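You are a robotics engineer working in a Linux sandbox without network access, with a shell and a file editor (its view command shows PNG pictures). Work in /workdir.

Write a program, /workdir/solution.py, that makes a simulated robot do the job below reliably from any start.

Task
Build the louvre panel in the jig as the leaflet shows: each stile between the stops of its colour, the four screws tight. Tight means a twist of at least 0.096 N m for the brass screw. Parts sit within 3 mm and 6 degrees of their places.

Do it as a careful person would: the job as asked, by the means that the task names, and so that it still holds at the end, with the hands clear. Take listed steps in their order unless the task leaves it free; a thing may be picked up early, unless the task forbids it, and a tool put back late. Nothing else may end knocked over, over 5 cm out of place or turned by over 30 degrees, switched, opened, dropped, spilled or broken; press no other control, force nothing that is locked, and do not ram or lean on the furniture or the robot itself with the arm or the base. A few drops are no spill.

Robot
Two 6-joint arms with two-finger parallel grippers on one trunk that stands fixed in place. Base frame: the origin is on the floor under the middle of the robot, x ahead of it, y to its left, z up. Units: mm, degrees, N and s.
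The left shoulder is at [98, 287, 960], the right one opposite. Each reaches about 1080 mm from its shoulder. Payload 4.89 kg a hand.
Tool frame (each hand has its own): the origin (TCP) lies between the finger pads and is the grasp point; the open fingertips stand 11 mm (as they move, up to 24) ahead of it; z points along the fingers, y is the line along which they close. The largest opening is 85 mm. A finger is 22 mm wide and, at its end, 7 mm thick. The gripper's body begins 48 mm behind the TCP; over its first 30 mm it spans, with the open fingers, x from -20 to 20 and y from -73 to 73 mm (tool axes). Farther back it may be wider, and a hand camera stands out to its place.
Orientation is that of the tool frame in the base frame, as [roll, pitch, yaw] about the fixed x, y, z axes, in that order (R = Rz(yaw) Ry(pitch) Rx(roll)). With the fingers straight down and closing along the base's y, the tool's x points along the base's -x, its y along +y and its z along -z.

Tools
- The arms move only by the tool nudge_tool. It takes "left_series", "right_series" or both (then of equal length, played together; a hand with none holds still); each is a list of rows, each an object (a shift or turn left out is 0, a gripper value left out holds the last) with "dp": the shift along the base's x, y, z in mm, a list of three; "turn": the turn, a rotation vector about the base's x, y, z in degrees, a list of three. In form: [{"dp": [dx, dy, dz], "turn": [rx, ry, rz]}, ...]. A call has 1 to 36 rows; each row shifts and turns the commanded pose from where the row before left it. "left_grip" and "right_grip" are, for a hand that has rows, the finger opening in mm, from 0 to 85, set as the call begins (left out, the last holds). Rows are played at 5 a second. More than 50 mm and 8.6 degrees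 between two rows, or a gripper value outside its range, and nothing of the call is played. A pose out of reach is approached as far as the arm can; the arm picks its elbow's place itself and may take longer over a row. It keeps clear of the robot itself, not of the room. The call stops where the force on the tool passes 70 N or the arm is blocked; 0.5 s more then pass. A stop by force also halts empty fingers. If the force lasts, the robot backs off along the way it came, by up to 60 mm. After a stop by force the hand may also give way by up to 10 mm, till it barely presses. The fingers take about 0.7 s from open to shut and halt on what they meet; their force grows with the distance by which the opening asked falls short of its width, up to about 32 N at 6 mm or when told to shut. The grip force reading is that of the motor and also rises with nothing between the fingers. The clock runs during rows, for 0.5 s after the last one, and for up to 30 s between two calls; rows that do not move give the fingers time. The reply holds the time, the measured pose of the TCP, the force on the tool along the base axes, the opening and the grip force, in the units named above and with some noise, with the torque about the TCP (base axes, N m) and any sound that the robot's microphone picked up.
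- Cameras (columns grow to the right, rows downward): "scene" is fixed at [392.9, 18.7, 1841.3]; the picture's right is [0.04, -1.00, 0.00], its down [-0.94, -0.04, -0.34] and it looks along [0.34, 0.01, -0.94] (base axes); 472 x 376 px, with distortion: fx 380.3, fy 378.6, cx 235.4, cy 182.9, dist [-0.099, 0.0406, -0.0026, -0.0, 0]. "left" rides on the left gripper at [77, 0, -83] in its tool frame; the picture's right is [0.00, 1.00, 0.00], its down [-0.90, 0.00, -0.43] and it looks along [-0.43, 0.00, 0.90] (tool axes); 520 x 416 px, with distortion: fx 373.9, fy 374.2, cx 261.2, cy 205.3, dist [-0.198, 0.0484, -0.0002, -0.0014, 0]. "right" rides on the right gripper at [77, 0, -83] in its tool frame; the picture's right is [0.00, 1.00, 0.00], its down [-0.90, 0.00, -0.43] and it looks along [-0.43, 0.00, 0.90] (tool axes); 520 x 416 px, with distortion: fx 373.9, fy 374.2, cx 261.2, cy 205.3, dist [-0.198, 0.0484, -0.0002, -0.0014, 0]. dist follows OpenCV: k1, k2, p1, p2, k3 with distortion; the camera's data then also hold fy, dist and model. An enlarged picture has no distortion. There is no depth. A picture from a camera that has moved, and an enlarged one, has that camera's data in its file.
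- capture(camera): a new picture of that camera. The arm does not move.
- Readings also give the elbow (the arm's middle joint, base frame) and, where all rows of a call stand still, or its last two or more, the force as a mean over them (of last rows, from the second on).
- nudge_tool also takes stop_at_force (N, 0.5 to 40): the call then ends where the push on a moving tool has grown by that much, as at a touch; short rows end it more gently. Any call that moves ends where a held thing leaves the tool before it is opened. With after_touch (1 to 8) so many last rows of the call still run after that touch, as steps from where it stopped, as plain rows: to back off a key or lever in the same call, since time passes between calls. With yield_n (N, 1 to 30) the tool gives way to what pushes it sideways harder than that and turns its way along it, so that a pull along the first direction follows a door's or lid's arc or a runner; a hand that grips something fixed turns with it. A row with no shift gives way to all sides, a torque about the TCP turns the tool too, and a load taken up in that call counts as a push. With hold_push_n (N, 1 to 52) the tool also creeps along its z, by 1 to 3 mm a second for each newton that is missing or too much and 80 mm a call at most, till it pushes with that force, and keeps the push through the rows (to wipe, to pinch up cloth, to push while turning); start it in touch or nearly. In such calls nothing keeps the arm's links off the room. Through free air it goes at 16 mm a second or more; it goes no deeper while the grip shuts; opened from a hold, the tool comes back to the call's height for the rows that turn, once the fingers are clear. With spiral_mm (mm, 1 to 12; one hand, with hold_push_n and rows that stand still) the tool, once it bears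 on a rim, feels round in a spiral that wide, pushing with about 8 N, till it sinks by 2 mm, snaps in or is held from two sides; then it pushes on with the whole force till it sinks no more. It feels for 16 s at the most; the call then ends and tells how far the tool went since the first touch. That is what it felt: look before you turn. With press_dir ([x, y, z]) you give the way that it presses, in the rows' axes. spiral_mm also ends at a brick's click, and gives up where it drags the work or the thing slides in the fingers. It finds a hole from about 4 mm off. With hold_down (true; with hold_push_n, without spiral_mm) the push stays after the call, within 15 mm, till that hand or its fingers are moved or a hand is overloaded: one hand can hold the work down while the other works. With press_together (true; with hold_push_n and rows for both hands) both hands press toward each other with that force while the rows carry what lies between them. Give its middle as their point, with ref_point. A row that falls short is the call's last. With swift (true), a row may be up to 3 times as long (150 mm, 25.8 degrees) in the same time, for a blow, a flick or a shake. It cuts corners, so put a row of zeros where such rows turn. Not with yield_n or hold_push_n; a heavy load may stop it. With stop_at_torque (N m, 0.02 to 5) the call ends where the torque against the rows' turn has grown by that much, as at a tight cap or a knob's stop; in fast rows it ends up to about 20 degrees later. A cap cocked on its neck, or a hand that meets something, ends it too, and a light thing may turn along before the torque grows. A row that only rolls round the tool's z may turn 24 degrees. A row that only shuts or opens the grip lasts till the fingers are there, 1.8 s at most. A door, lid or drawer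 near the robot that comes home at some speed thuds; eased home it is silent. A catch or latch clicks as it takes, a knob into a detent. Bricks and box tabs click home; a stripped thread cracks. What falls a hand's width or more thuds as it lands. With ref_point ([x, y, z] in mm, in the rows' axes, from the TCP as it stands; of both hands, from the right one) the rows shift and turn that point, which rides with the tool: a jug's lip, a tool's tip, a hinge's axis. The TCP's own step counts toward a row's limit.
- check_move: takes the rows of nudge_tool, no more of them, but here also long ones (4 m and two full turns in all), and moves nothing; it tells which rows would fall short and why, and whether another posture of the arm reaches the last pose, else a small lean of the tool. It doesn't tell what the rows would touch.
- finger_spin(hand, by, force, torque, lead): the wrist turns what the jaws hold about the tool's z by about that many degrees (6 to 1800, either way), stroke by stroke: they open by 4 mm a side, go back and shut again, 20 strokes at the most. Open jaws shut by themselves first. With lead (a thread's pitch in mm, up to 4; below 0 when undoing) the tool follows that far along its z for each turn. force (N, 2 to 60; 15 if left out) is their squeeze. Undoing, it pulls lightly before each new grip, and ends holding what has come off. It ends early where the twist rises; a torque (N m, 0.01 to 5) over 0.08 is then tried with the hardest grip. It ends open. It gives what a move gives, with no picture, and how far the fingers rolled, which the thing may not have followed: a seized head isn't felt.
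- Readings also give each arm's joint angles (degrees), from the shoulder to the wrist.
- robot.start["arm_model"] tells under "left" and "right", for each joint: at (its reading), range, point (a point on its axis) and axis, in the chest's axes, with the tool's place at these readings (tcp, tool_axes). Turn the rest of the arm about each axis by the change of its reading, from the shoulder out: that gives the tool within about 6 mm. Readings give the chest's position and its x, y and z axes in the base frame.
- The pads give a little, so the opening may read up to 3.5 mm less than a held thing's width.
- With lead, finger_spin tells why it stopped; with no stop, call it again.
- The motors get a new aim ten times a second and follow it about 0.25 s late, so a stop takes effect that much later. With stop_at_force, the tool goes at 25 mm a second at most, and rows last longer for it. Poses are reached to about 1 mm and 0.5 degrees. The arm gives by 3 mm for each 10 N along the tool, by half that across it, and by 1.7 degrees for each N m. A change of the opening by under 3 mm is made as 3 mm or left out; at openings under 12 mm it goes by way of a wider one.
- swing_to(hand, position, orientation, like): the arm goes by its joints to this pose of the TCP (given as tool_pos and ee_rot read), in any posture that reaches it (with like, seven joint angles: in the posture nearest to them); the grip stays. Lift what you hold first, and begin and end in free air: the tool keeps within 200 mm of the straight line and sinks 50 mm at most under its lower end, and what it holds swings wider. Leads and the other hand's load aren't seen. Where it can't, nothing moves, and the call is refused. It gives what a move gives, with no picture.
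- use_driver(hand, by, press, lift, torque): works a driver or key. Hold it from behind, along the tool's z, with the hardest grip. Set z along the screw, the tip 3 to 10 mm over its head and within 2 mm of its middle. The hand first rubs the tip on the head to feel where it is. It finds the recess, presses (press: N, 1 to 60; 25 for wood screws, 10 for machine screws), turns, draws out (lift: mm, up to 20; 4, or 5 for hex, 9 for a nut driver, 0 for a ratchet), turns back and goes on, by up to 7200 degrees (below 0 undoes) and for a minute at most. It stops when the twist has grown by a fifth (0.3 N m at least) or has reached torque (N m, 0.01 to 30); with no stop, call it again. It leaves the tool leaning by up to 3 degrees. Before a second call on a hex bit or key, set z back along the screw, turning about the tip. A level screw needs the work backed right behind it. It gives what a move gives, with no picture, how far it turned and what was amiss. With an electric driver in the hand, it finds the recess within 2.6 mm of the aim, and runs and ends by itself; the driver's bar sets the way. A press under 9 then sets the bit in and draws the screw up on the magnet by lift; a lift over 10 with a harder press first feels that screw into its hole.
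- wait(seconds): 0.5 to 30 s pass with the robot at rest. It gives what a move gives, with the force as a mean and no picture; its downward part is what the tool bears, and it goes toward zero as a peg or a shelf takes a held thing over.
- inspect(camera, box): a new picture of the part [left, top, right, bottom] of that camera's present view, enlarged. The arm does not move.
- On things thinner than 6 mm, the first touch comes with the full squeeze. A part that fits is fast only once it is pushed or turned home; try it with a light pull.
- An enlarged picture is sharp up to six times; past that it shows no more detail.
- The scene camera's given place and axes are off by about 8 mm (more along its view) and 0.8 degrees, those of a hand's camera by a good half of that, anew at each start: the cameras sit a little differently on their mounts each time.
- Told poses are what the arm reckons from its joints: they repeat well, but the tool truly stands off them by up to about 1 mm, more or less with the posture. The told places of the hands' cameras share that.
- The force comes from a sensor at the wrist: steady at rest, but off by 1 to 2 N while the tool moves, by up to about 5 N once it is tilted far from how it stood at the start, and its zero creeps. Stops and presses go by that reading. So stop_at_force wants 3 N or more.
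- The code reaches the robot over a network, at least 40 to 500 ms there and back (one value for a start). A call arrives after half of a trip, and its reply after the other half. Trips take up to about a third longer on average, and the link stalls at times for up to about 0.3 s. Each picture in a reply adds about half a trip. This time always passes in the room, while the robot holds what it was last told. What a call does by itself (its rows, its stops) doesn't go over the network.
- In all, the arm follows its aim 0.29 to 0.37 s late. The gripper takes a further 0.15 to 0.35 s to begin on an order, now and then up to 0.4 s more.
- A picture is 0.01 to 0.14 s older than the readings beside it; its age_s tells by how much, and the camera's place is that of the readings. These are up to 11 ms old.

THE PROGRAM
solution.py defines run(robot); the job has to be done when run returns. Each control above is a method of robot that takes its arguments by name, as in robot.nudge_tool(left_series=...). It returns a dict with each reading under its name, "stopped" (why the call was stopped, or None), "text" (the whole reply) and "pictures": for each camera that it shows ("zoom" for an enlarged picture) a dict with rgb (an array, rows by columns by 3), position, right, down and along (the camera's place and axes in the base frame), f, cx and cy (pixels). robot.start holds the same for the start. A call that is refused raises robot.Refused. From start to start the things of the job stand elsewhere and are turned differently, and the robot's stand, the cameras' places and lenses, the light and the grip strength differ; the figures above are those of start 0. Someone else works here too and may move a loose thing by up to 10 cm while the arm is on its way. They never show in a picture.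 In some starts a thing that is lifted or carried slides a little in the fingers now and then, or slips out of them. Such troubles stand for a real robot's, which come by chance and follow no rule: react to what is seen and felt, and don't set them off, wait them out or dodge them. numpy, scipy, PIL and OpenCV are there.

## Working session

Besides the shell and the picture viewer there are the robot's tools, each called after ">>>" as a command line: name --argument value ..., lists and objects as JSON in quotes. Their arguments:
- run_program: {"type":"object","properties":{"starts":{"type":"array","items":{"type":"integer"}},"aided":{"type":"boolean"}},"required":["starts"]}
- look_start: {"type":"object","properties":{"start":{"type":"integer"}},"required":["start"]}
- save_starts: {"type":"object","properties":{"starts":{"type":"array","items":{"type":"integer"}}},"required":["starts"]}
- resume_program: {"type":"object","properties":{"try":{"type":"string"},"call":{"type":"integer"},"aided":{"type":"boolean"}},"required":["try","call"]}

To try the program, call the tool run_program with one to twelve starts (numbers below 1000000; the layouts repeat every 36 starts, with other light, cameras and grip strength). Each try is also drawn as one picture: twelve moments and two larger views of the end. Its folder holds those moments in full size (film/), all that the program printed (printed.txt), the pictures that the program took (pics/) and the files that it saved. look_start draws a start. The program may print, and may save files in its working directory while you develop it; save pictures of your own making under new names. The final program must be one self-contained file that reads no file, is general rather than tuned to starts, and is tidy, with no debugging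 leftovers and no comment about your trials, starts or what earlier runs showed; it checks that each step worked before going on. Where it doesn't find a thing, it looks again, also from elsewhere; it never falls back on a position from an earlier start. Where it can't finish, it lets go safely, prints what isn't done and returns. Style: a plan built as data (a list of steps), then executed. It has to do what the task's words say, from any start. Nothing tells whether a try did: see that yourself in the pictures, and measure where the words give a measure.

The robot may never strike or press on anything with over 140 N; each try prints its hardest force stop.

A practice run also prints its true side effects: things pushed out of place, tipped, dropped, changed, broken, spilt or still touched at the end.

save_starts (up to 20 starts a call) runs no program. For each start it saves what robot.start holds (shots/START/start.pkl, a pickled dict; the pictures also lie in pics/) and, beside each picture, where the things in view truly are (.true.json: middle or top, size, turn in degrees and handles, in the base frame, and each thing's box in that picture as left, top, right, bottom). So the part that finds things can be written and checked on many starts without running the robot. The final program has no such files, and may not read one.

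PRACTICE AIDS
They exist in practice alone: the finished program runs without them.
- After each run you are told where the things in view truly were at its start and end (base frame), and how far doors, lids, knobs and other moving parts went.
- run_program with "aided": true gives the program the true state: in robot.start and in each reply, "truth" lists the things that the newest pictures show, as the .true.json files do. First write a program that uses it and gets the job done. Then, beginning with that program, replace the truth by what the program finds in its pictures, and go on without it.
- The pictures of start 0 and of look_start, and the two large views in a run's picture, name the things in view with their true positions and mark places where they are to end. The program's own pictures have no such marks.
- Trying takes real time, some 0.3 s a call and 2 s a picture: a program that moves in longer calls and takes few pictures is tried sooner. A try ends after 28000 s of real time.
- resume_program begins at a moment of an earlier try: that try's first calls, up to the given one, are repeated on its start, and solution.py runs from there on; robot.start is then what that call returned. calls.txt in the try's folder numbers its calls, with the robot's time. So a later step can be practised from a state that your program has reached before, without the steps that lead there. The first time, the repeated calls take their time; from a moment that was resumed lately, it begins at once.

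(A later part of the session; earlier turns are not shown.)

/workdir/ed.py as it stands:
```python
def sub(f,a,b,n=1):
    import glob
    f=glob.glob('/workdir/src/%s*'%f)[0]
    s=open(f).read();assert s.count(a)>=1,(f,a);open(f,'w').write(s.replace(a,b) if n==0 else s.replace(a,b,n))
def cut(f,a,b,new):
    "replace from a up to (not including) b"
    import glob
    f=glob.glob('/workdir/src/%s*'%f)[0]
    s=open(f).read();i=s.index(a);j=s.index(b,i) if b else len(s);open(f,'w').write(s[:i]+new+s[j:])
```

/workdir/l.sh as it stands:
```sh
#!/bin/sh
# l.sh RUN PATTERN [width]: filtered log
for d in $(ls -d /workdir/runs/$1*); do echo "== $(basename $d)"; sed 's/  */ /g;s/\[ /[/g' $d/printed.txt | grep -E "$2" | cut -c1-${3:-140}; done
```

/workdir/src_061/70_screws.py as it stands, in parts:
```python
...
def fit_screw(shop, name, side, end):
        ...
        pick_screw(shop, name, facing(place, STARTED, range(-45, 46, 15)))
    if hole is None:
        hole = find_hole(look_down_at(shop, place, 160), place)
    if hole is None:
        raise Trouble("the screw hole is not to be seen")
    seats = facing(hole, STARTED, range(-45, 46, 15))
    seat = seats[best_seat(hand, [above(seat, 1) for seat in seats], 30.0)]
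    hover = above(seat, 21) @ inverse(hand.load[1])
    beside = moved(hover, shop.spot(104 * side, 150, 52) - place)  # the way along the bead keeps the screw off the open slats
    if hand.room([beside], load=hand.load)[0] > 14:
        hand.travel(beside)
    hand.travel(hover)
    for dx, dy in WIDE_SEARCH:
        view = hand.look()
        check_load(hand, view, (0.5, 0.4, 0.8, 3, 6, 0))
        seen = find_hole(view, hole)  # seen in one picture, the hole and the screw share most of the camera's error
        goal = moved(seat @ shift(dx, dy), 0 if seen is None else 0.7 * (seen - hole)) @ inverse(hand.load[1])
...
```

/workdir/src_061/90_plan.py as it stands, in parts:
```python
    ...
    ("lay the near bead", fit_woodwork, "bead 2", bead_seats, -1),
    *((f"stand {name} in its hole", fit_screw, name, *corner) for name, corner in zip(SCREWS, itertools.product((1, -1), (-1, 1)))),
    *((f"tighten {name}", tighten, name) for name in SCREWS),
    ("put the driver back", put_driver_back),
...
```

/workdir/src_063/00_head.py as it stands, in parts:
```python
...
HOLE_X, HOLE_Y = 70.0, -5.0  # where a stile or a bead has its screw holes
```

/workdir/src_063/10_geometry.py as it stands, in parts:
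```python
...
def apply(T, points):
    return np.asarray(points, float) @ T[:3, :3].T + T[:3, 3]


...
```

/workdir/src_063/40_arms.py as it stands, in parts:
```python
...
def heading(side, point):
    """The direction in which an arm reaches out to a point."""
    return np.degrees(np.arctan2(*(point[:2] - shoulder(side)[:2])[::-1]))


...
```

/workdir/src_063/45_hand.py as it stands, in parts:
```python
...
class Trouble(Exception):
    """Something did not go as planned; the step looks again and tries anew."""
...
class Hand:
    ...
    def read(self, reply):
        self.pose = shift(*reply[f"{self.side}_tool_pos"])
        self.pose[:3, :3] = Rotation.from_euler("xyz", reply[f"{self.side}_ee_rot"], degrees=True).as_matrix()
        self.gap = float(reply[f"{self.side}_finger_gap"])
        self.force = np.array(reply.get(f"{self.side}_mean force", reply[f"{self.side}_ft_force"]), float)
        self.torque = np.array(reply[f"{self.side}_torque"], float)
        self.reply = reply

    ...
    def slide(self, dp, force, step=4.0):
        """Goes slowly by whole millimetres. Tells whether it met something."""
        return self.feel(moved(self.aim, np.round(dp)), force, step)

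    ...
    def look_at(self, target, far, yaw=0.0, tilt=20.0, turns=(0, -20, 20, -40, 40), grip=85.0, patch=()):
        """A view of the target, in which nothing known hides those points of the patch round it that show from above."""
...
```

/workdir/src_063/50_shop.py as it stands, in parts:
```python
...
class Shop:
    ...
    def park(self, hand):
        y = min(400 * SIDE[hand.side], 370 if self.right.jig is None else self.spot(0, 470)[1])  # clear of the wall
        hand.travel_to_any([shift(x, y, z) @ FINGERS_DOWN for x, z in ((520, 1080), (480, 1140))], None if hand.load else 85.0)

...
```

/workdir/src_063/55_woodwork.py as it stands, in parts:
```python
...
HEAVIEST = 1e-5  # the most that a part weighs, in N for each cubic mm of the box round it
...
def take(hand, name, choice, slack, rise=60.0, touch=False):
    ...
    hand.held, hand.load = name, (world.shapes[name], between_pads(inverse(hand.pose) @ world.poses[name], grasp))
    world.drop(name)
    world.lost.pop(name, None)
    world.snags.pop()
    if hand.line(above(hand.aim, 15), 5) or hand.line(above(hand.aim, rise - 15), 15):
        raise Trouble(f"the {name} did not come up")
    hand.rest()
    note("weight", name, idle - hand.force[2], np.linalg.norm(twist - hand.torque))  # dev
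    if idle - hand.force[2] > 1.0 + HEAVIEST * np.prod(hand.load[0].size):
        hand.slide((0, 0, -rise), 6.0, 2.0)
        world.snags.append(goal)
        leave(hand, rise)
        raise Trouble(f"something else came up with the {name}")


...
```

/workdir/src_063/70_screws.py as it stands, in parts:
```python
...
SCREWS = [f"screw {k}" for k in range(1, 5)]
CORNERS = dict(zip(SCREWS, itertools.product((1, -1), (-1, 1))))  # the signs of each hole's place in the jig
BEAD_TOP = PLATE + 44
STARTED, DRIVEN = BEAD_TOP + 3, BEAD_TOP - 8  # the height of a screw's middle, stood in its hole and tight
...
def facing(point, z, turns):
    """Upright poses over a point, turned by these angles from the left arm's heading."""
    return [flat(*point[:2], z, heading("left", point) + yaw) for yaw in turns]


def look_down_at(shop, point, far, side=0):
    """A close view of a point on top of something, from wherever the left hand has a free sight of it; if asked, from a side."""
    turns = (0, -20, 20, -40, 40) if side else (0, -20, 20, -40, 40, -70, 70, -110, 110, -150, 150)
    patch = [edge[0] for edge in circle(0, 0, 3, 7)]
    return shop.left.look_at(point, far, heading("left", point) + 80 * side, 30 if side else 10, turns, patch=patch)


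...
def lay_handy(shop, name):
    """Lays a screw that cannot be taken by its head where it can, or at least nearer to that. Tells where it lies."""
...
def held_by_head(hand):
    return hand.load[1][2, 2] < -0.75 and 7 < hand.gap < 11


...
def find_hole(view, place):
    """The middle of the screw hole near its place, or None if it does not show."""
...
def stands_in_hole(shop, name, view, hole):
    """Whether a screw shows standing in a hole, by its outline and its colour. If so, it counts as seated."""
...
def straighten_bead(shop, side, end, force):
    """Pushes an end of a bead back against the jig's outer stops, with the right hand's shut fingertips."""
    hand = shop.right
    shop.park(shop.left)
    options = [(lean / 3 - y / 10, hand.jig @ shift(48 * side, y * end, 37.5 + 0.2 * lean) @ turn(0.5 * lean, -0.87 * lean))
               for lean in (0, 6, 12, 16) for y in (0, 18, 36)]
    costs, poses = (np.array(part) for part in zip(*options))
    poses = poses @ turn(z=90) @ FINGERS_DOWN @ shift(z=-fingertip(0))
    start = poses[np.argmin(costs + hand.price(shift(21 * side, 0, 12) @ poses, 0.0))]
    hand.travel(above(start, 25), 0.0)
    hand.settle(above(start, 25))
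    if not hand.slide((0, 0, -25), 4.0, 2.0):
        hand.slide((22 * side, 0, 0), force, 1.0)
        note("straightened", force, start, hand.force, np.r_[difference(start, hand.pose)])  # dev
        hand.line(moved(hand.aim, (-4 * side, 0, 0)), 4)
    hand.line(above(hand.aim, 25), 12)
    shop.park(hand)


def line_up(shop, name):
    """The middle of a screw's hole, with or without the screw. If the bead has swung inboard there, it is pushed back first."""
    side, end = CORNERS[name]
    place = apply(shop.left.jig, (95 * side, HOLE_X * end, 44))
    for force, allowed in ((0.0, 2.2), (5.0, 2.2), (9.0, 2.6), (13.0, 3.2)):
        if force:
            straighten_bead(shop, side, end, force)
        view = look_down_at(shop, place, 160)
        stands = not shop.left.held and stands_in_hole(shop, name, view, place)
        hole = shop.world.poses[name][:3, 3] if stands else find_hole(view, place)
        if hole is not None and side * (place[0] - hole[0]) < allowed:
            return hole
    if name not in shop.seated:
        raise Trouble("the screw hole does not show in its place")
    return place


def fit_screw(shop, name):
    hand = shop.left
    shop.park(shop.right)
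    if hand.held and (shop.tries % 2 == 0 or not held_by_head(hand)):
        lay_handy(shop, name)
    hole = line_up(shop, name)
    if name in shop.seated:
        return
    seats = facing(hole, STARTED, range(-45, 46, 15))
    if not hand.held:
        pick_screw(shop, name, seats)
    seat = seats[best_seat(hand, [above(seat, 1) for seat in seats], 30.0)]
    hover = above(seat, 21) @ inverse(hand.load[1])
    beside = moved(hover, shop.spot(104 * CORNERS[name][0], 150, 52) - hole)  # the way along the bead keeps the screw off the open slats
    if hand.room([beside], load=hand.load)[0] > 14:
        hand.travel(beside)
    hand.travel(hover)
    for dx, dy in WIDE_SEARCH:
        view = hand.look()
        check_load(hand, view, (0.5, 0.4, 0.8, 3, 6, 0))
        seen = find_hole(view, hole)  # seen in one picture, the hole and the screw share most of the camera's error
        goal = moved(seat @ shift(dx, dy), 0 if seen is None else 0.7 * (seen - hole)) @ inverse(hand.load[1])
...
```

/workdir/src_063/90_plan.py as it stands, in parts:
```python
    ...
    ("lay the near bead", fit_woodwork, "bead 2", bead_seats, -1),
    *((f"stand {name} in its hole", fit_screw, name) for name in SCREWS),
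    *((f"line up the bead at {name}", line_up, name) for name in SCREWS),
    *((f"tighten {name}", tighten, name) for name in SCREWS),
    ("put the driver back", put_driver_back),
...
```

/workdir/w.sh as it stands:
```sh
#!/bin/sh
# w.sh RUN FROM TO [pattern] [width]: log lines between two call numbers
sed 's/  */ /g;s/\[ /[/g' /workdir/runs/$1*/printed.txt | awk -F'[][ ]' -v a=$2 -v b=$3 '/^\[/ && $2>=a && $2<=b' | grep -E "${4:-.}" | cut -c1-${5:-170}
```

```bash
cd /workdir && python3 - <<'E'
import re,glob,numpy as np,collections
W=collections.defaultdict(list)
for d in sorted(glob.glob('/workdir/runs/063_start*')):
    t=open(d+'/printed.txt').read()
    for m in re.finditer(r'\[(\d+) \d+\] weight ([a-z ]+?)( \d)? (-?[\d.]+) ([\d.]+)',t):
        W[m.group(2)].append((float(m.group(4)),float(m.group(5)),d[-3:],int(m.group(1))))
for k,v in W.items():
    v.sort();print(k,len(v),np.percentile([a[0] for a in v],[0,10,50,90,100]).round(2),'torque',np.percentile([a[1] for a in v],[50,90,100]).round(2),v[-3:])
E
./l.sh 063 'STANDS' 110 | awk '{ if ($6+$7<1.3 && $7>0.02 || /==/) print }'
```

```text
red stile 13 [0.72 1.22 1.9  2.32 2.45] torque [0.06 0.1  0.14] [(2.24, 0.1, '312', 82), (2.34, 0.1, '313', 81), (2.45, 0.05, '307', 82)]
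blue stile 13 [1.34 1.56 1.76 2.17 2.38] torque [0.06 0.12 0.15] [(2.11, 0.07, '313', 111), (2.19, 0.04, '307', 114), (2.38, 0.13, '301', 193)]
rail 28 [0.67 0.88 1.38 1.76 1.92] torque [0.08 0.14 0.24] [(1.79, 0.06, '314', 165), (1.85, 0.14, '316', 143), (1.92, 0.06, '307', 145)]
slat 74 [-0.31  0.16  0.57  1.    1.51] torque [0.07 0.14 0.21] [(1.13, 0.09, '312', 318), (1.32, 0.15, '312', 372), (1.51, 0.2, '310', 464)]
bead 26 [0.28 0.51 0.86 1.33 1.42] torque [0.08 0.11 0.21] [(1.4, 0.09, '309', 562), (1.41, 0.11, '316', 541), (1.42, 0.09, '309', 595)]
screw 62 [-0.4   0.19  0.58  0.92  1.12] torque [0.09 0.17 0.2 ] [(0.99, 0.02, '317', 709), (1.01, 0.1, '305', 735), (1.12, 0.05, '301', 669)]
driver 10 [2.98 3.31 3.7  3.94 4.03] torque [0.08 0.13 0.13] [(3.91, 0.09, '307', 1049), (3.93, 0.04, '316', 718), (4.03, 0.13, '317', 836)]
== 063_start301
[833 1521] STANDS screw 1 0.33 0.73 [-0.24 0.38 0.01] 0.11
[837 1525] STANDS screw 2 0.33 0.69 [-0.56 0.5 0.02] 0.21
== 063_start305
[846 1614] STANDS screw 1 0.33 0.15 [0.32 0.5 0.01] 0.16
[858 1648] STANDS screw 1 0.36 0.16 [0.18 0.56 0.02] 0.16
[872 1683] STANDS screw 1 0.39 0.18 [0.33 0.21 -0. ] 0.10
[886 1719] STANDS screw 1 0.30 0.14 [0.51 0.64 0.01] 0.21
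[890 1724] STANDS screw 2 0.43 0.20 [-0.13 -0.14 -0.02] 0.07
[901 1757] STANDS screw 2 0.33 0.21 [-0.19 0.11 -0. ] 0.06
[912 1789] STANDS screw 2 0.30 0.19 [-0.21 0.1 0. ] 0.08
[923 1822] STANDS screw 2 0.45 0.19 [-0.23 0.06 -0. ] 0.08
[927 1827] STANDS screw 3 0.42 0.10 [-0.08 1.04 0.03] 0.28
[940 1861] STANDS screw 3 0.38 0.14 [0.12 0.48 0.01] 0.13
[951 1894] STANDS screw 3 0.41 0.11 [0.05 0.74 0.02] 0.18
[963 1926] STANDS screw 3 0.53 0.13 [-0.13 1.01 0.05] 0.29
[967 1932] STANDS screw 4 0.45 0.12 [-0.19 0.67 0.04] 0.21
[981 1968] STANDS screw 4 0.43 0.14 [-0.16 0.46 0.03] 0.15
[993 2001] STANDS screw 4 0.47 0.20 [-0.4 0.44 0.03] 0.20
[1007 2036] STANDS screw 4 0.41 0.12 [-0.08 0.52 0.02] 0.16
== 063_start307
[869 1724] STANDS screw 1 0.20 0.08 [-1.35 0.18 0.03] 0.39
[911 1814] STANDS screw 2 0.14 0.04 [-0.29 0.19 0.02] 0.09
[1022 2034] STANDS screw 1 0.31 0.62 [-0.58 0.72 0.02] 0.28
[1027 2047] STANDS screw 2 0.36 0.78 [-0.44 0.13 -0. ] 0.11
[1031 2053] STANDS screw 3 0.36 0.49 [-0.53 0.89 0.04] 0.26
[1035 2062] STANDS screw 4 0.27 0.84 [0.33 0.15 0.01] 0.11
== 063_start308
[582 1068] STANDS screw 2 0.15 0.04 [-0.44 0.77 0.05] 0.23
[638 1154] STANDS screw 4 0.27 0.18 [1.37 0.05 0.04] 0.38
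== 063_start309
[658 1263] STANDS screw 2 0.23 0.04 [1.13 0.77 0. ] 0.39
[812 1562] STANDS screw 3 0.29 0.53 [0.84 -0.07 -0.02] 0.27
== 063_start310
[868 1534] STANDS screw 1 0.36 0.59 [0.31 1.96 0.04] 0.56
[872 1538] STANDS screw 2 0.43 0.60 [0.38 -0.31 0.01] 0.14
[876 1543] STANDS screw 3 0.36 0.32 [-0.66 -0.04 0.01] 0.17
[887 1574] STANDS screw 3 0.39 0.26 [-0.58 -0.09 0. ] 0.14
[900 1606] STANDS screw 3 0.36 0.22 [0.67 0.68 0. ] 0.26
[913 1639] STANDS screw 3 0.29 0.54 [-0.14 -0.15 -0.01] 0.07
[917 1644] STANDS screw 4 0.27 0.52 [0.26 0.23 0. ] 0.11
== 063_start312
== 063_start313
[766 1447] STANDS screw 1 0.57 0.71 [-0.29 0.67 -0.01] 0.22
[771 1460] STANDS screw 2 0.36 0.75 [0.24 0.29 -0.01] 0.14
[779 1473] STANDS screw 4 0.42 0.72 [0.87 1.14 -0. ] 0.45
== 063_start314
[811 1434] STANDS screw 4 0.28 0.05 [-0.19 -0.31 -0. ] 0.11
[839 1485] STANDS screw 1 0.36 0.55 [0.24 0.14 0. ] 0.07
[843 1489] STANDS screw 2 0.36 0.77 [0.2 0.68 0.05] 0.22
[884 1610] STANDS screw 4 0.36 0.04 [-0.5 -0.37 0.02] 0.15
== 063_start315
[723 1300] STANDS screw 1 0.39 0.71 [0.44 0.45 0.01] 0.18
[728 1311] STANDS screw 2 0.40 0.58 [-0.8 0.56 0.01] 0.32
[732 1319] STANDS screw 3 0.39 0.60 [-0.52 1.21 -0.04] 0.37
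[736 1326] STANDS screw 4 0.42 0.69 [0.59 0.96 0.02] 0.32
== 063_start316
[562 1201] STANDS screw 1 0.23 0.11 [0.68 0.74 0.02] 0.27
[599 1274] STANDS screw 2 0.20 0.03 [-0.24 0.54 0.03] 0.16
[690 1444] STANDS screw 1 0.37 0.86 [0.99 0.31 -0.01] 0.30
[694 1450] STANDS screw 2 0.43 0.80 [0.46 0.9 0.02] 0.28
[698 1458] STANDS screw 3 0.43 0.77 [0.51 0.64 0.01] 0.22
[702 1464] STANDS screw 4 0.47 0.83 [0.71 0.5 0.01] 0.23
== 063_start317
[785 1462] STANDS screw 1 0.51 0.49 [-0.36 -0.31 0.01] 0.14
[790 1474] STANDS screw 2 0.36 0.56 [0.27 -0.06 -0.01] 0.07
[794 1482] STANDS screw 3 0.33 0.76 [0.13 -0.59 -0.01] 0.18
[798 1492] STANDS screw 4 0.36 0.28 [-0.3 -0.45 0.02] 0.14
[809 1528] STANDS screw 4 0.36 0.38 [-0.25 -0.47 0.02] 0.14
[822 1566] STANDS screw 4 0.36 0.46 [-0.1 -0.41 0.01] 0.11
```

```bash
cd /workdir && python3 - <<'E'
from ed import *
sub('70','''CORNERS = dict(zip(SCREWS, itertools.product((1, -1), (-1, 1))))  # the signs of each hole's place in the jig
''','')
cut('70','def line_up','    seats = facing(hole, STARTED','''def line_up(shop, name, side, end):
    """The middle of a screw's hole, or None if the screw stands in it. A bead that has swung inboard there is pushed back first."""
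    hand = shop.left
    place = apply(hand.jig, (95 * side, HOLE_X * end, 44))
    for force, allowed in ((0.0, 2.2), (5.0, 2.2), (9.0, 2.6), (13.0, 3.2)):
        if force:
            straighten_bead(shop, side, end, force)
        hole = find_hole(look_down_at(shop, place, 160), place)
        if hole is None and stands_in_hole(shop, name, hand.look_at(place, 170, heading("left", place), 50), place):
            return None
        if hole is not None and side * (place[0] - hole[0]) < allowed:
            return hole
    raise Trouble("the screw hole does not show in its place")


def fit_screw(shop, name, side, end):
    hand = shop.left
    shop.park(shop.right)
    if hand.held and (shop.tries % 2 == 0 or not held_by_head(hand)):
        lay_handy(shop, name)
    hole = line_up(shop, name, side, end)
    if hole is None:
        return
''')
sub('70','104 * CORNERS[name][0]','104 * side')
sub('90','''    *((f"stand {name} in its hole", fit_screw, name) for name in SCREWS),
    *((f"line up the bead at {name}", line_up, name) for name in SCREWS),
''','''    *((f"stand {name} in its hole", fit_screw, name, *corner) for name, corner in zip(SCREWS, itertools.product((1, -1), (-1, 1)))),
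''')
sub('55','> 1.0 + HEAVIEST','> 1.6 + HEAVIEST')
E
./l.sh 063 'straightened|\] hole' 150 | grep -B1 -A1 straightened | grep -v '^--' | head -70; grep -n "stop_at_force': 5.0\|stop_at_force': 9.0\|stop_at_force': 13.0" runs/063_start310/replies.txt | tail -8 | cut -c1-420
```

```text
[775 1460] hole 1.00 0.46 [5.73 -1.87 -0. ]
[781 1480] straightened 5.00 <[730.1 -14.2 813.6] r[-180. 0. -90.]> [2.2 1.8 0.6] [-21.74 0.17 0.83 0.3 0.2 -0.25]
[787 1492] hole 1.00 0.23 [-0.1 -1.8 0. ]
[846 1614] hole 0.18 0.90 [6.67 6.95 -0. ]
[852 1635] straightened 5.00 <[826.1 -86.3 813.6] r[-180. 0. -90.]> [-0.6 0.8 0.1] [21.32 -0.65 0.93 0. 0.3 -0.25]
[858 1648] hole 0.36 0.91 [6.67 3.03 -0. ]
[866 1671] straightened 9.00 <[826.1 -86.3 813.6] r[-180. 0. -90.]> [-1.9 0.6 0.5] [21.32 -0.75 1.43 -0. 0.3 0.15]
[872 1683] hole 0.10 0.89 [5.55 6.83 -0. ]
[880 1707] straightened 13.00 <[826.1 -86.3 813.6] r[-180. 0. -90.]> [-0.5 0.8 0.1] [16.82 -0.35 0.13 0. 0.5 0.05]
[886 1719] hole 0.37 0.90 [6.84 2.45 -0. ]
[890 1724] hole 0.53 0.82 [7.38 6.89 0. ]
[895 1744] straightened 5.00 <[826.1 -14.3 813.6] r[-180. 0. -90.]> [-2.6 1.8 1. ] [21.06 -0.15 0.63 0.3 -0.1 -0.15]
[901 1757] hole 0.27 0.81 [7.03 7.03 0. ]
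[906 1777] straightened 9.00 <[826.1 -14.3 813.6] r[-180. 0. -90.]> [-3.7 0.3 1.4] [21.16 0.15 0.43 0.3 -0.2 0.15]
[912 1789] hole 0.21 0.82 [7.28 6.93 0. ]
[917 1809] straightened 13.00 <[826.1 -14.3 813.6] r[-180. 0. -90.]> [-4. 0.1 1.7] [21.26 0.55 0.63 0.2 -0.1 -0.05]
[923 1822] hole 0.16 0.84 [6.8 7.01 -0. ]
[927 1827] hole 0.36 0.83 [-4.9 7.04 0. ]
[934 1848] straightened 5.00 <[730.1 -86.2 813.6] r[-180. 0. -90.]> [-0.1 0.9 0.5] [-17.08 -0.33 -0.07 -0. -0.1 0.05]
[940 1861] hole 0.55 0.85 [-5.55 7.13 0. ]
[945 1881] straightened 9.00 <[730.1 -86.2 813.6] r[-180. 0. -90.]> [0.2 0.5 0.9] [-21.48 0.17 0.43 -0.3 0.3 0.35]
[951 1894] hole 0.50 0.83 [-6.8 5.11 -0. ]
[957 1914] straightened 13.00 <[730.1 -86.2 813.6] r[-180. 0. -90.]> [0.1 0.6 0. ] [-21.28 0.07 0.53 0.3 -0. -0.15]
[963 1926] hole 0.47 0.85 [-5.79 7.07 0. ]
[967 1932] hole 0.40 0.82 [-6.95 6.83 -0. ]
[975 1955] straightened 5.00 <[730.1 -14.2 813.6] r[-180. 0. -90.]> [0. 0.8 0.2] [-17.44 -0.23 0.83 0.1 -0.3 0.15]
[981 1968] hole 0.30 0.82 [-5.81 7.2 0. ]
[987 1988] straightened 9.00 <[730.1 -14.2 813.6] r[-180. 0. -90.]> [0.1 0.9 0. ] [-21.64 0.07 0.73 0.1 0.1 0.05]
[993 2001] hole 0.36 0.81 [-7.15 6.7 -0. ]
[1001 2024] straightened 13.00 <[730.1 -14.2 813.6] r[-180. 0. -90.]> [2.7 1.4 0.3] [-21.84 0.07 0.73 -0.1 0. -0.05]
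[1007 2036] hole 0.40 0.82 [-6.72 6.84 -0. ]
[898 1776] hole 0.08 0.51 [-6.91 -0.34 0. ]
[905 1800] straightened 5.00 <[872.4 31.8 815.4] r[-169.5 6. -89.5]> [-3.3 0. 1.1] [22.22 0.01 0.46 -0.07 -0.12 0.1 ]
[911 1814] hole 0.83 0.30 [0.58 -0.42 -0. ]
[645 1228] hole 1.00 0.49 [-5.78 0.8 -0. ]
[652 1250] straightened 5.00 <[873.1 -65.4 814.6] r[-174.8 3. -89.9]> [0.2 -0.4 -0.3] [20.99 0.18 0.36 0.3 0.13 0.08]
[658 1263] hole 1.00 0.26 [-0.66 0.64 -0. ]
[733 1315] hole 1.00 0.45 [3.03 -1.08 0. ]
[739 1334] straightened 5.00 <[730.3 -64.9 813.6] r[-180. 0. -90.1]> [1.8 -2.3 0.8] [-21.69 -0.34 1.23 -0.1 -0.3 -0.22]
[745 1346] hole 1.00 0.34 [1.98 -0.94 0. ]
[876 1543] hole 0.37 0.92 [-6.8 -2.06 -0. ]
[881 1562] straightened 5.00 <[730.2 -136.9 813.6] r[-180. 0. -90.1]> [0.5 -1.6 -1. ] [-16.99 0.26 1.23 0.2 -0.1 -0.22]
[887 1574] hole 0.16 0.93 [-6.91 -1.72 0. ]
[894 1594] straightened 9.00 <[730.2 -136.9 813.6] r[-180. 0. -90.1]> [0.3 -1.6 -1.7] [-17.39 0.26 2.03 -0.1 -0.9 0.08]
[900 1606] hole 0.07 0.91 [-7.01 6.92 -0. ]
[907 1627] straightened 13.00 <[730.2 -136.9 813.6] r[-180. 0. -90.1]> [-0.4 -1.3 -1.7] [-17.79 0.06 3.03 -0.1 -1.1 -0.02]
== 063_start312
[598 1115] hole 0.83 0.39 [-3.19 0.13 0. ]
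[606 1138] straightened 5.00 <[870.5 82.3 815.8] r[-166. 7.9 -89.1]> [-1.3 -0.4 1.4] [21.76 0.32 0.07 -0.22 0.11 -0.11]
[612 1151] hole 0.58 0.29 [-0.39 -0.04 -0. ]
[620 1175] straightened 9.00 <[870.5 82.3 815.8] r[-166. 7.9 -89.1]> [-1.8 0.1 1.5] [21.86 0.32 0.37 0.28 0.11 -0.01]
[626 1188] hole 0.83 0.31 [-0.34 -0.15 -0. ]
[851 1505] hole 0.48 0.88 [0.99 7.14 0. ]
[856 1526] straightened 5.00 <[729.8 -14.2 813.6] r[-180. 0. -90.]> [1.4 -0.8 0.1] [-21.08 0.54 0.33 0.1 -0.1 -0.29]
[862 1540] hole 0.26 0.88 [1.11 7.06 -0. ]
[867 1561] straightened 9.00 <[729.8 -14.2 813.6] r[-180. 0. -90.]> [0.5 -0.4 0.4] [-21.18 0.24 0.23 -0.1 0. 0.01]
[873 1575] hole 0.35 0.87 [-0.18 7.09 0. ]
[878 1597] straightened 13.00 <[729.8 -14.2 813.6] r[-180. 0. -90.]> [0.3 0.2 0.6] [-21.28 0.04 0.43 -0. -0.2 -0.09]
[884 1610] hole 0.43 0.88 [0.98 7.1 0. ]
[798 1492] hole 0.23 0.81 [-0.28 6.92 0. ]
[803 1514] straightened 5.00 <[730.1 -14.1 813.6] r[180. 0. -90.]> [3.9 0.1 3.5] [-21.61 0.86 1.13 -0. -0.3 -0.11]
[809 1528] hole 0.67 0.81 [-0.05 6.84 0. ]
[816 1552] straightened 9.00 <[730.1 -14.1 813.6] r[180. 0. -90.]> [1. -0.2 3.4] [-21.31 0.76 0.83 0. 0.2 -0.21]
533:[894] {'right_series': 22, 'stop_at_force': 9.0} | clock: 1594.2 ; left_tool_pos: [520.1, 368.5, 1080.0] ; left_ee_rot: [-179.7, -0.1, -179.8] ; left_ft_force: [-0.3, 0.0, -0.1] ; left_torque: [0.04, -0.07, 0.06] ; left_finger_gap: 84.8 ; left_gripper_force: 0.1 ; left_joint angles: [-10.5, -5.9, 0.0, 104.8, 98.7, 89.8, -10.4] ; left_elbow: [18.0, 405.0, 1383.0] ; right_tool_pos: [712.8, -136.6, 815.6] ; right_ee
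544:[907] {'right_series': 22, 'stop_at_force': 13.0} | clock: 1627.4 ; left_tool_pos: [520.2, 368.0, 1080.2] ; left_ee_rot: [-179.6, 0.0, -179.9] ; left_ft_force: [-0.8, -1.2, 0.3] ; left_torque: [0.19, -0.14, 0.03] ; left_finger_gap: 84.8 ; left_gripper_force: 0.1 ; left_joint angles: [-10.6, -5.9, 0.0, 104.8, 98.7, 89.7, -10.4] ; left_elbow: [18.0, 405.0, 1382.8] ; right_tool_pos: [712.4, -136.8, 816.6] ; right_ee
574:[954] {'right_series': 4, 'stop_at_force': 5.0} | clock: 1714.7 ; left_tool_pos: [876.2, -170.1, 993.2] ; left_ee_rot: [179.7, 46.2, 143.7] ; left_ft_force: [-3.5, 0.7, 12.7] ; left_torque: [-0.35, -0.52, 0.23] ; left_finger_gap: 42.0 ; left_gripper_force: 37.3 ; left_joint angles: [26.6, 60.3, 0.0, 41.9, 147.9, 83.3, -6.8] ; left_elbow: [386.9, 249.2, 1171.1] ; right_tool_pos: [867.6, -229.5, 826.1] ; right_ee_r
592:[982] {'right_series': 4, 'stop_at_force': 5.0} | clock: 1765.3 ; left_tool_pos: [867.2, -168.7, 993.9] ; left_ee_rot: [178.8, 47.0, 144.0] ; left_ft_force: [-3.9, 0.6, 9.5] ; left_torque: [-0.16, -0.3, 0.55] ; left_finger_gap: 42.0 ; left_gripper_force: 36.8 ; left_joint angles: [27.1, 58.6, 0.0, 45.6, 150.9, 84.7, -6.1] ; left_elbow: [380.1, 249.1, 1182.0] ; right_tool_pos: [867.0, -229.0, 825.8] ; right_ee_rot
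614:[1012] {'right_series': 4, 'stop_at_force': 5.0} | clock: 1819.3 ; left_tool_pos: [874.8, -29.0, 993.8] ; left_ee_rot: [-179.5, 45.4, 152.4] ; left_ft_force: [-3.8, -0.6, 8.8] ; left_torque: [-0.29, -0.28, 0.78] ; left_finger_gap: 42.0 ; left_gripper_force: 36.5 ; left_joint angles: [18.8, 47.8, 0.0, 65.2, 158.0, 83.3, -6.2] ; left_elbow: [356.0, 311.9, 1246.1] ; right_tool_pos: [868.7, -92.0, 824.7] ; right_ee_r
634:[1040] {'right_series': 4, 'stop_at_force': 5.0} | clock: 1870.1 ; left_tool_pos: [684.5, -173.0, 993.6] ; left_ee_rot: [179.6, 45.3, 137.2] ; left_ft_force: [-4.5, 1.3, 10.1] ; left_torque: [-0.23, -0.32, 0.71] ; left_finger_gap: 42.0 ; left_gripper_force: 36.7 ; left_joint angles: [32.6, 38.9, 0.0, 81.4, 165.1, 83.3, -7.1] ; left_elbow: [280.9, 270.1, 1291.1] ; right_tool_pos: [688.3, -231.2, 826.2] ; right_ee_
653:[1067] {'right_series': 4, 'stop_at_force': 5.0} | clock: 1921.8 ; left_tool_pos: [684.5, -30.6, 993.5] ; left_ee_rot: [180.0, 45.9, 144.8] ; left_ft_force: [-4.2, 0.4, 8.9] ; left_torque: [-0.25, -0.29, 0.6] ; left_finger_gap: 42.0 ; left_gripper_force: 36.2 ; left_joint angles: [23.0, 28.5, 0.0, 99.7, 173.4, 81.3, -8.5] ; left_elbow: [243.9, 333.9, 1332.9] ; right_tool_pos: [688.6, -91.4, 825.5] ; right_ee_rot:
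665:[1083] {'left_series': 18, 'stop_at_force': 5.0} | clock: 1951.7 ; left_tool_pos: [887.4, 419.0, 997.2] ; left_ee_rot: [179.5, 45.8, -92.6] ; left_ft_force: [-1.2, -1.2, -2.4] ; left_torque: [0.18, -0.06, -0.03] ; left_finger_gap: 42.0 ; left_gripper_force: 36.9 ; left_joint angles: [2.8, 53.1, 0.0, 43.9, 96.1, 135.8, 90.8] ; left_elbow: [399.0, 396.0, 1215.1] ; right_tool_pos: [519.9, -399.9, 1079.8] ; right_ee_
```

```bash
cd /workdir && for s in 310 305; do grep "'right_series': 22, 'stop_at_force'" runs/063_start$s/replies.txt | sed -E 's/left_tool_pos.*right_tool_pos/rp/; s/right_torque.*chest axes: [^;]*//' | cut -c1-420 | head -6; done; ./w.sh 063_start310 930 990 'drive|SUNK|sight|TROUBLE' 170
```

```text
[218] {'right_series': 22, 'stop_at_force': 3.5} | clock: 386.8 ; rp: [777.6, 18.6, 815.8] ; right_ee_rot: [-179.7, 0.6, 179.9] ; right_ft_force: [-0.1, 0.5, 0.6] ; 
[245] {'right_series': 22, 'stop_at_force': 3.5} | clock: 436.0 ; rp: [778.9, -221.2, 814.0] ; right_ee_rot: [-179.9, -0.2, 179.9] ; right_ft_force: [0.2, 0.1, -0.7] ; 
[739] {'right_series': 22, 'stop_at_force': 5.0} | clock: 1334.5 ; rp: [708.6, -65.2, 814.8] ; right_ee_rot: [-179.7, -0.1, -90.3] ; right_ft_force: [1.8, -2.3, 0.8] ; 
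[881] {'right_series': 22, 'stop_at_force': 5.0} | clock: 1561.8 ; rp: [713.2, -136.6, 814.8] ; right_ee_rot: [-179.9, 0.2, -90.3] ; right_ft_force: [0.5, -1.6, -1.0] ; ; stopped in row 21 (right hand): the force on the tool changed by as much as was asked; the commanded pose now lies on the row's line, as far along as the tool got
[894] {'right_series': 22, 'stop_at_force': 9.0} | clock: 1594.2 ; rp: [712.8, -136.6, 815.6] ; right_ee_rot: [-179.1, -0.1, -90.0] ; right_ft_force: [0.3, -1.6, -1.7] ; ; stopped in row 22 (right hand): the force on the tool changed by as much as was asked; the commanded pose now lies on the row's line, as far along as the tool got
[907] {'right_series': 22, 'stop_at_force': 13.0} | clock: 1627.4 ; rp: [712.4, -136.8, 816.6] ; right_ee_rot: [-178.9, -0.1, -90.1] ; right_ft_force: [-0.4, -1.3, -1.7] ; ; stopped in row 22 (right hand): the force on the tool changed by as much as was asked; the commanded pose now lies on the row's line, as far along as the tool got
[173] {'right_series': 22, 'stop_at_force': 3.5} | clock: 326.6 ; rp: [778.5, 70.2, 821.0] ; right_ee_rot: [179.7, 0.9, 179.7] ; right_ft_force: [-0.2, 0.4, 0.7] ; ; stopped in row 15 (right hand): the force on the tool changed by as much as was asked; the commanded pose now lies on the row's line, as far along as the tool got
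[181] {'right_series': 22, 'stop_at_force': 3.5} | clock: 340.9 ; rp: [777.4, 69.4, 814.5] ; right_ee_rot: [179.8, 0.5, -179.8] ; right_ft_force: [0.6, 0.2, 0.0] ; 
[209] {'right_series': 22, 'stop_at_force': 3.5} | clock: 403.4 ; rp: [778.0, -170.3, 814.4] ; right_ee_rot: [-179.7, 0.4, 179.9] ; right_ft_force: [0.6, 0.2, 0.1] ; 
[781] {'right_series': 22, 'stop_at_force': 5.0} | clock: 1480.0 ; rp: [708.4, -14.0, 814.4] ; right_ee_rot: [179.8, 0.3, -90.3] ; right_ft_force: [2.2, 1.8, 0.6] ; 
[852] {'right_series': 22, 'stop_at_force': 5.0} | clock: 1634.8 ; rp: [847.4, -86.9, 814.5] ; right_ee_rot: [179.7, 0.0, -90.3] ; right_ft_force: [-0.6, 0.8, 0.1] ; 
[866] {'right_series': 22, 'stop_at_force': 9.0} | clock: 1670.8 ; rp: [847.4, -87.0, 815.0] ; right_ee_rot: [179.7, 0.0, -89.9] ; right_ft_force: [-1.9, 0.6, 0.5] ; 
[931 1666] weight driver 2.98 0.07
[944 1689] sight 0.65 [-3.79 1.03 1.88] [0.33 0.23 0.58 0.37 0.5 0. ] 0.84 [0.5 -1.89 0.23]
[948 1698] drive 13 [-3.03 -1.55 7.46] [-0.02 -0.5 -0.05] [0.36 0.46 -5.88 0.35 0.12 0.01] 42.00
[949 1701] drive 13 [-2.72 0.62 8.09] [-0.28 -0.6 -0.01] [-0.14 0.36 -12.08 -0.24 -0.32 0.1 ] 42.00
[950 1705] drive 13 [-2.94 0.17 9.83] [-0.28 -0.55 -0.01] [-0.34 -0.04 -12.08 -0.41 -0.44 0.03] 42.00
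[951 1709] drive 18 [-4.34 -0.68 14.32] [-0.56 -0.86 0.04] [-1.14 -0.24 -12.38 -0.58 -0.44 0.08] 42.00
[951 1709] SUNK screw 1 False 787.00
[962 1727] TROUBLE tighten screw 1 the screw has not been driven home None None
[975 1748] sight 0.65 [1.43 -6.51 -0.3 ] [0.3 0.22 0.55 0.4 0.53 0. ] 0.90 [-0.26 -1.29 10.83]
[978 1756] drive 13 [-3.53 1.21 7.02] [-0.16 -0.35 -0.05] [-0.58 0.21 -8.67 -0.18 -0.36 0.07] 42.00
[979 1760] drive 13 [-3.78 1.73 8.36] [-0.17 -0.15 0.52] [-0.28 0.21 -13.37 -0.4 -0.2 0.98] 42.00
[979 1760] SUNK screw 1 True 787.89
```

```bash
cd /workdir && python3 - <<'E'
from ed import *
sub('70','hand.slide((22 * side, 0, 0), force, 1.0)','hand.slide((24 * side, 0, 0), force, 1.0)')
E
./w.sh 063_start315 650 765 '' 200 | cut -c1-220; grep -E '^\[(66[6-9]|67[0-7])\]' runs/063_start315/replies.txt | sed -E 's/right_tool_pos.*chest axes: [^;]*//' | cut -c1-520
```

```text
[651 1165] STANDS screw 4 0.06 0.00 [0.8 -0.76 0.09] 0.33
[651 1165] hole 1.00 0.25 [0.87 -0.97 -0. ]
[654 1169] refit screw block 0.99 0.97 <[890.2 243.3 740. ] r[-0. -0. 75.7]> [-0.49 0.04 0. 0. -0. -0.02]
[654 1169] standing [0.6 0.51 0.64 0.48]
[657 1172] loose [2.85 953. 393. 743. ] [1.26 943. 395. 752. ] [0.01 859. 86. 755. ] [0. 772. 51. 755.]
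[660 1177] lying [2.84 0.97 953. 392. 743. ] [2.25 0.89 945. 393. 752. ] [1.24 0.48 939. 394. 752. ]
[660 1177] grasp screw 4 100.00
[660 1177] grasp screw 4 11
[660 1177] grasp screw 4 1.68 9.00 19.00 <[-20.9 0. 10.3] r[-180. -89. -0.]>
[664 1186] refit screw 4 1.00 1.00 <[953.4 392.5 743.3] r[0.9 83. 180. ]> [0.26 0.07 -0.03 0. 0. 0.01]
[667 1192] gripped 8.80 [0.72 0.41 0.86] [0.13 -0.03 -0.07 0.11 -0. -0.19]
[670 1196] weight screw 4 0.20 0.05
[673 1207] LEANT the left forearm leant on something, up to 52 N <[958.4 310.7 772.5] r[-178.9 -5.7 -105.3]>
[673 1207] set down screw 4 [0.7 -0.4 0.2] <[960.8 318. 750.6] r[9.3 83.2 -96. ]>
[674 1209] LEANT the left forearm leant on something, up to 53 N <[958. 311. 772.5] r[-178.9 -5.8 -104.8]>
[675 1210] LEANT the left forearm leant on something, up to 52 N <[954.8 312.1 819. ] r[-179.8 -6.1 -104.7]>
[678 1215] lying [2.95 0.95 963. 317. 743. ] [0.83 0. 970. 310. 752. ]
[678 1215] grasp screw 4 100.00
[678 1215] grasp screw 4 2.93 9.00 19.00 <[-21.6 0. 13.6] r[180. 67. 180.]>
[682 1228] refit screw 4 0.95 0.81 <[963.4 315.9 743.6] r[-6.7 83. -105. ]> [0.35 -1.28 0.14 -0.01 -0.03 -0.29]
[687 1236] gripped 8.80 [1.05 0.69 0.73] [-0.18 -0.51 -0.12 0.13 -0.17 0.01]
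[690 1240] weight screw 4 0.61 0.08
[693 1248] set down screw 4 [0.8 0.5 1.3] <[837.8 318.9 743.6] r[-0. 82.7 -89.9]>
[698 1257] lying [2.96 0.96 839. 320. 743. ] [1.45 0.56 836. 327. 752. ] [1.23 0.23 840. 308. 752. ]
[698 1257] grasp screw 4 1.99 9.00 19.00 <[-15.2 0. 26.3] r[180. 23. 180.]>
[702 1264] refit screw 4 1.00 1.00 <[838. 318.6 743.4] r[0.2 83. -90. ]> [-0.61 -1.11 0.14 -0. 0.03 0.27]
[706 1272] gripped 8.80 [1.68 2.54 1.47] [0.42 0.11 -0.16 -0. -0.02 -0.16]
[709 1275] weight screw 4 0.10 0.06
[713 1284] load 8.80 1.00 1.00 [-0.09 -0.27 -0.25 -1.32 -0.22 -0. ]
[713 1284] hole 1.00 0.31 [0.6 0.06 0. ]
[715 1289] screw down 0 0 [0.1 0.4 0.8] [-0.71 0.17 1.28 0.15 -0.2 -0.18]
[719 1293] STANDS screw 4 1.00 0.84 [0.46 0.36 0.23] 0.19
[720 1294] DONE 18 stand screw 4 in its hole tries 0 cpu 49.04
[723 1300] STANDS screw 1 0.39 0.71 [0.44 0.45 0.01] 0.18
[724 1301] DONE 19 line up the bead at screw 1 tries 0 cpu 49.28
[728 1311] STANDS screw 2 0.40 0.58 [-0.8 0.56 0.01] 0.32
[729 1312] DONE 20 line up the bead at screw 2 tries 0 cpu 49.68
[732 1319] STANDS screw 3 0.39 0.60 [-0.52 1.21 -0.04] 0.37
[733 1320] DONE 21 line up the bead at screw 3 tries 0 cpu 50.07
[736 1326] STANDS screw 4 0.42 0.69 [0.59 0.96 0.02] 0.32
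[737 1327] DONE 22 line up the bead at screw 4 tries 0 cpu 50.68
[740 1333] refit driver 0.43 0.31 <[770.2 469.8 966.3] r[-0.2 -0.1 -155.2]> [-1.64 -3.4 0. -0.16 0.01 3.64]
[741 1333] TROUBLE tighten screw 1 the electric driver is not where it was None None
[753 1346] found driver <[770. 471.5 965.9] r[0.5 -0.8 37.5]>
[753 1346] tool block 0.41 <[733.8 451.7 740. ] r[0. 0. 26.3]>
[753 1346] found comb <[713.9 237.6 740. ] r[-0. -0. 89.4]>
[753 1346] found screw block <[890.2 243.6 740. ] r[-0. 0. 75.7]>
[756 1353] refit driver 0.98 0.97 <[770.4 471. 966. ] r[0.7 -0.8 37.2]> [0.46 -0.5 0.16 0.2 0.1 -0.24]
[756 1353] refit tool block 0.94 0.77 <[732.6 459.6 740. ] r[0. 0. 21.4]> [0.22 -0.58 0. 0. -0. 0.29]
[756 1353] grasp driver 0.00 42.00 52.00 <[0. 0. -24.] r[180. 46. 180.]>
[760 1359] refit driver 0.73 0.35 <[770.2 470.8 966.3] r[0.6 -0.8 36.6]> [-0.23 -0.16 0.31 -0.11 0. -0.59]
[761 1359] TROUBLE tighten screw 1 the driver does not show where it was None None
[666] {'left_series': 7, 'stop_at_force': 3.0} | clock: 1190.5 ; left_tool_pos: [945.9, 392.6, 765.1] ; left_ee_rot: [180.0, -6.0, 178.9] ; left_ft_force: [0.5, 0.2, 1.1] ; left_torque: [-0.06, 0.01, -0.01] ; left_finger_gap: 18.9 ; left_gripper_force: 0.0 ; left_joint angles: [-6.7, 76.2, 0.0, 20.3, 90.6, 90.8, -7.8] ; left_elbow: [471.1, 461.0, 1061.0] ; ; stopped in row 7 (left hand): the force on the tool changed by as much as was asked; the commanded pose now lies on the row's line, as far along as the tool go
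[667] {'left_series': 3, 'left_grip': 0.0} | clock: 1192.4 ; left_tool_pos: [945.8, 392.6, 765.2] ; left_ee_rot: [180.0, -6.0, 178.9] ; left_ft_force: [0.7, 0.4, 1.3] ; left_mean force: [0.72, 0.41, 0.86] ; left_torque: [-0.1, 0.03, -0.02] ; left_finger_gap: 8.8 ; left_gripper_force: 20.5 ; left_joint angles: [-6.7, 76.2, 0.0, 20.3, 90.6, 90.8, -7.8] ; left_elbow: [471.1, 461.0, 1061.0] ; 
[668] {'left_series': 3} | clock: 1193.8 ; left_tool_pos: [945.6, 392.4, 780.1] ; left_ee_rot: [180.0, -6.0, 178.9] ; left_ft_force: [0.5, 0.3, -0.1] ; left_torque: [-0.1, 0.04, -0.05] ; left_finger_gap: 8.8 ; left_gripper_force: 20.6 ; left_joint angles: [-6.7, 75.6, 0.0, 19.4, 89.0, 90.8, -7.8] ; left_elbow: [469.9, 461.0, 1065.9] ; 
[669] {'left_series': 1} | clock: 1194.7 ; left_tool_pos: [945.5, 392.6, 795.6] ; left_ee_rot: [180.0, -6.0, 178.9] ; left_ft_force: [0.8, 0.2, 0.5] ; left_torque: [-0.07, 0.06, -0.02] ; left_finger_gap: 8.8 ; left_gripper_force: 21.5 ; left_joint angles: [-6.7, 75.1, 0.0, 18.3, 87.4, 90.8, -7.8] ; left_elbow: [469.1, 461.2, 1070.0] ; 
[671] {'left_series': 15} | clock: 1200.1 ; left_tool_pos: [955.5, 311.4, 825.0] ; left_ee_rot: [-179.8, -6.0, -105.1] ; left_ft_force: [0.9, 0.4, 0.3] ; left_torque: [-0.11, 0.1, -0.04] ; left_finger_gap: 8.8 ; left_gripper_force: 20.7 ; left_joint angles: [-3.2, 71.9, 0.0, 21.5, 91.7, 84.2, 71.7] ; left_elbow: [464.0, 436.2, 1092.0] ; 
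[672] {'left_series': 13, 'stop_at_force': 4.0} | clock: 1203.5 ; left_tool_pos: [955.3, 311.4, 773.5] ; left_ee_rot: [-179.8, -6.0, -105.1] ; left_ft_force: [0.7, -0.2, -0.1] ; left_torque: [-0.01, 0.07, -0.03] ; left_finger_gap: 8.8 ; left_gripper_force: 20.7 ; left_joint angles: [-3.2, 73.8, 0.0, 25.3, 97.3, 84.2, 71.6] ; left_elbow: [468.2, 436.1, 1078.9] ; 
[673] {'left_series': 14, 'stop_at_force': 3.0} | clock: 1207.0 ; left_tool_pos: [958.4, 310.7, 772.5] ; left_ee_rot: [-178.9, -5.7, -105.3] ; left_ft_force: [0.7, -0.4, 0.2] ; left_torque: [0.0, 0.05, -0.05] ; left_finger_gap: 8.8 ; left_gripper_force: 20.3 ; left_joint angles: [-3.2, 74.0, 0.0, 25.4, 98.6, 84.2, 71.6] ; left_elbow: [468.0, 436.0, 1076.9] ; ; hardest press of base, trunk or arm so far: 52 N
[674] {'left_series': 3, 'left_grip': 14.8} | clock: 1208.8 ; left_tool_pos: [958.0, 311.0, 772.5] ; left_ee_rot: [-178.9, -5.8, -104.8] ; left_ft_force: [0.6, -0.3, 0.6] ; left_mean force: [0.67, -0.39, 0.31] ; left_torque: [-0.02, 0.04, -0.04] ; left_finger_gap: 15.1 ; left_gripper_force: 0.1 ; left_joint angles: [-3.2, 73.8, 0.0, 25.8, 98.8, 84.1, 72.0] ; left_elbow: [468.0, 436.2, 1078.1] ; ; hardest press of base, trunk or arm so far: 52 N
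[675] {'left_series': 5} | clock: 1210.5 ; left_tool_pos: [954.8, 312.1, 819.0] ; left_ee_rot: [-179.8, -6.1, -104.7] ; left_ft_force: [0.7, -0.1, -0.1] ; left_torque: [-0.04, 0.06, -0.05] ; left_finger_gap: 15.1 ; left_gripper_force: 0.0 ; left_joint angles: [-3.3, 71.6, 0.0, 23.1, 93.0, 84.1, 72.0] ; left_elbow: [463.0, 436.0, 1094.0] ; ; hardest press of base, trunk or arm so far: 52 N
[676] {'left_series': 12, 'left_grip': 85.0} | clock: 1213.9 ; left_tool_pos: [939.4, 333.6, 825.0] ; left_ee_rot: [179.8, -7.4, -36.6] ; left_ft_force: [0.7, -0.3, 0.0] ; left_torque: [0.01, 0.07, -0.04] ; left_finger_gap: 85.3 ; left_gripper_force: 0.1 ; left_joint angles: [-4.5, 61.0, 0.0, 45.4, 111.8, 85.0, 139.1] ; left_elbow: [431.0, 442.0, 1166.0] ; ; hardest press of base, trunk or arm so far: 52 N
```

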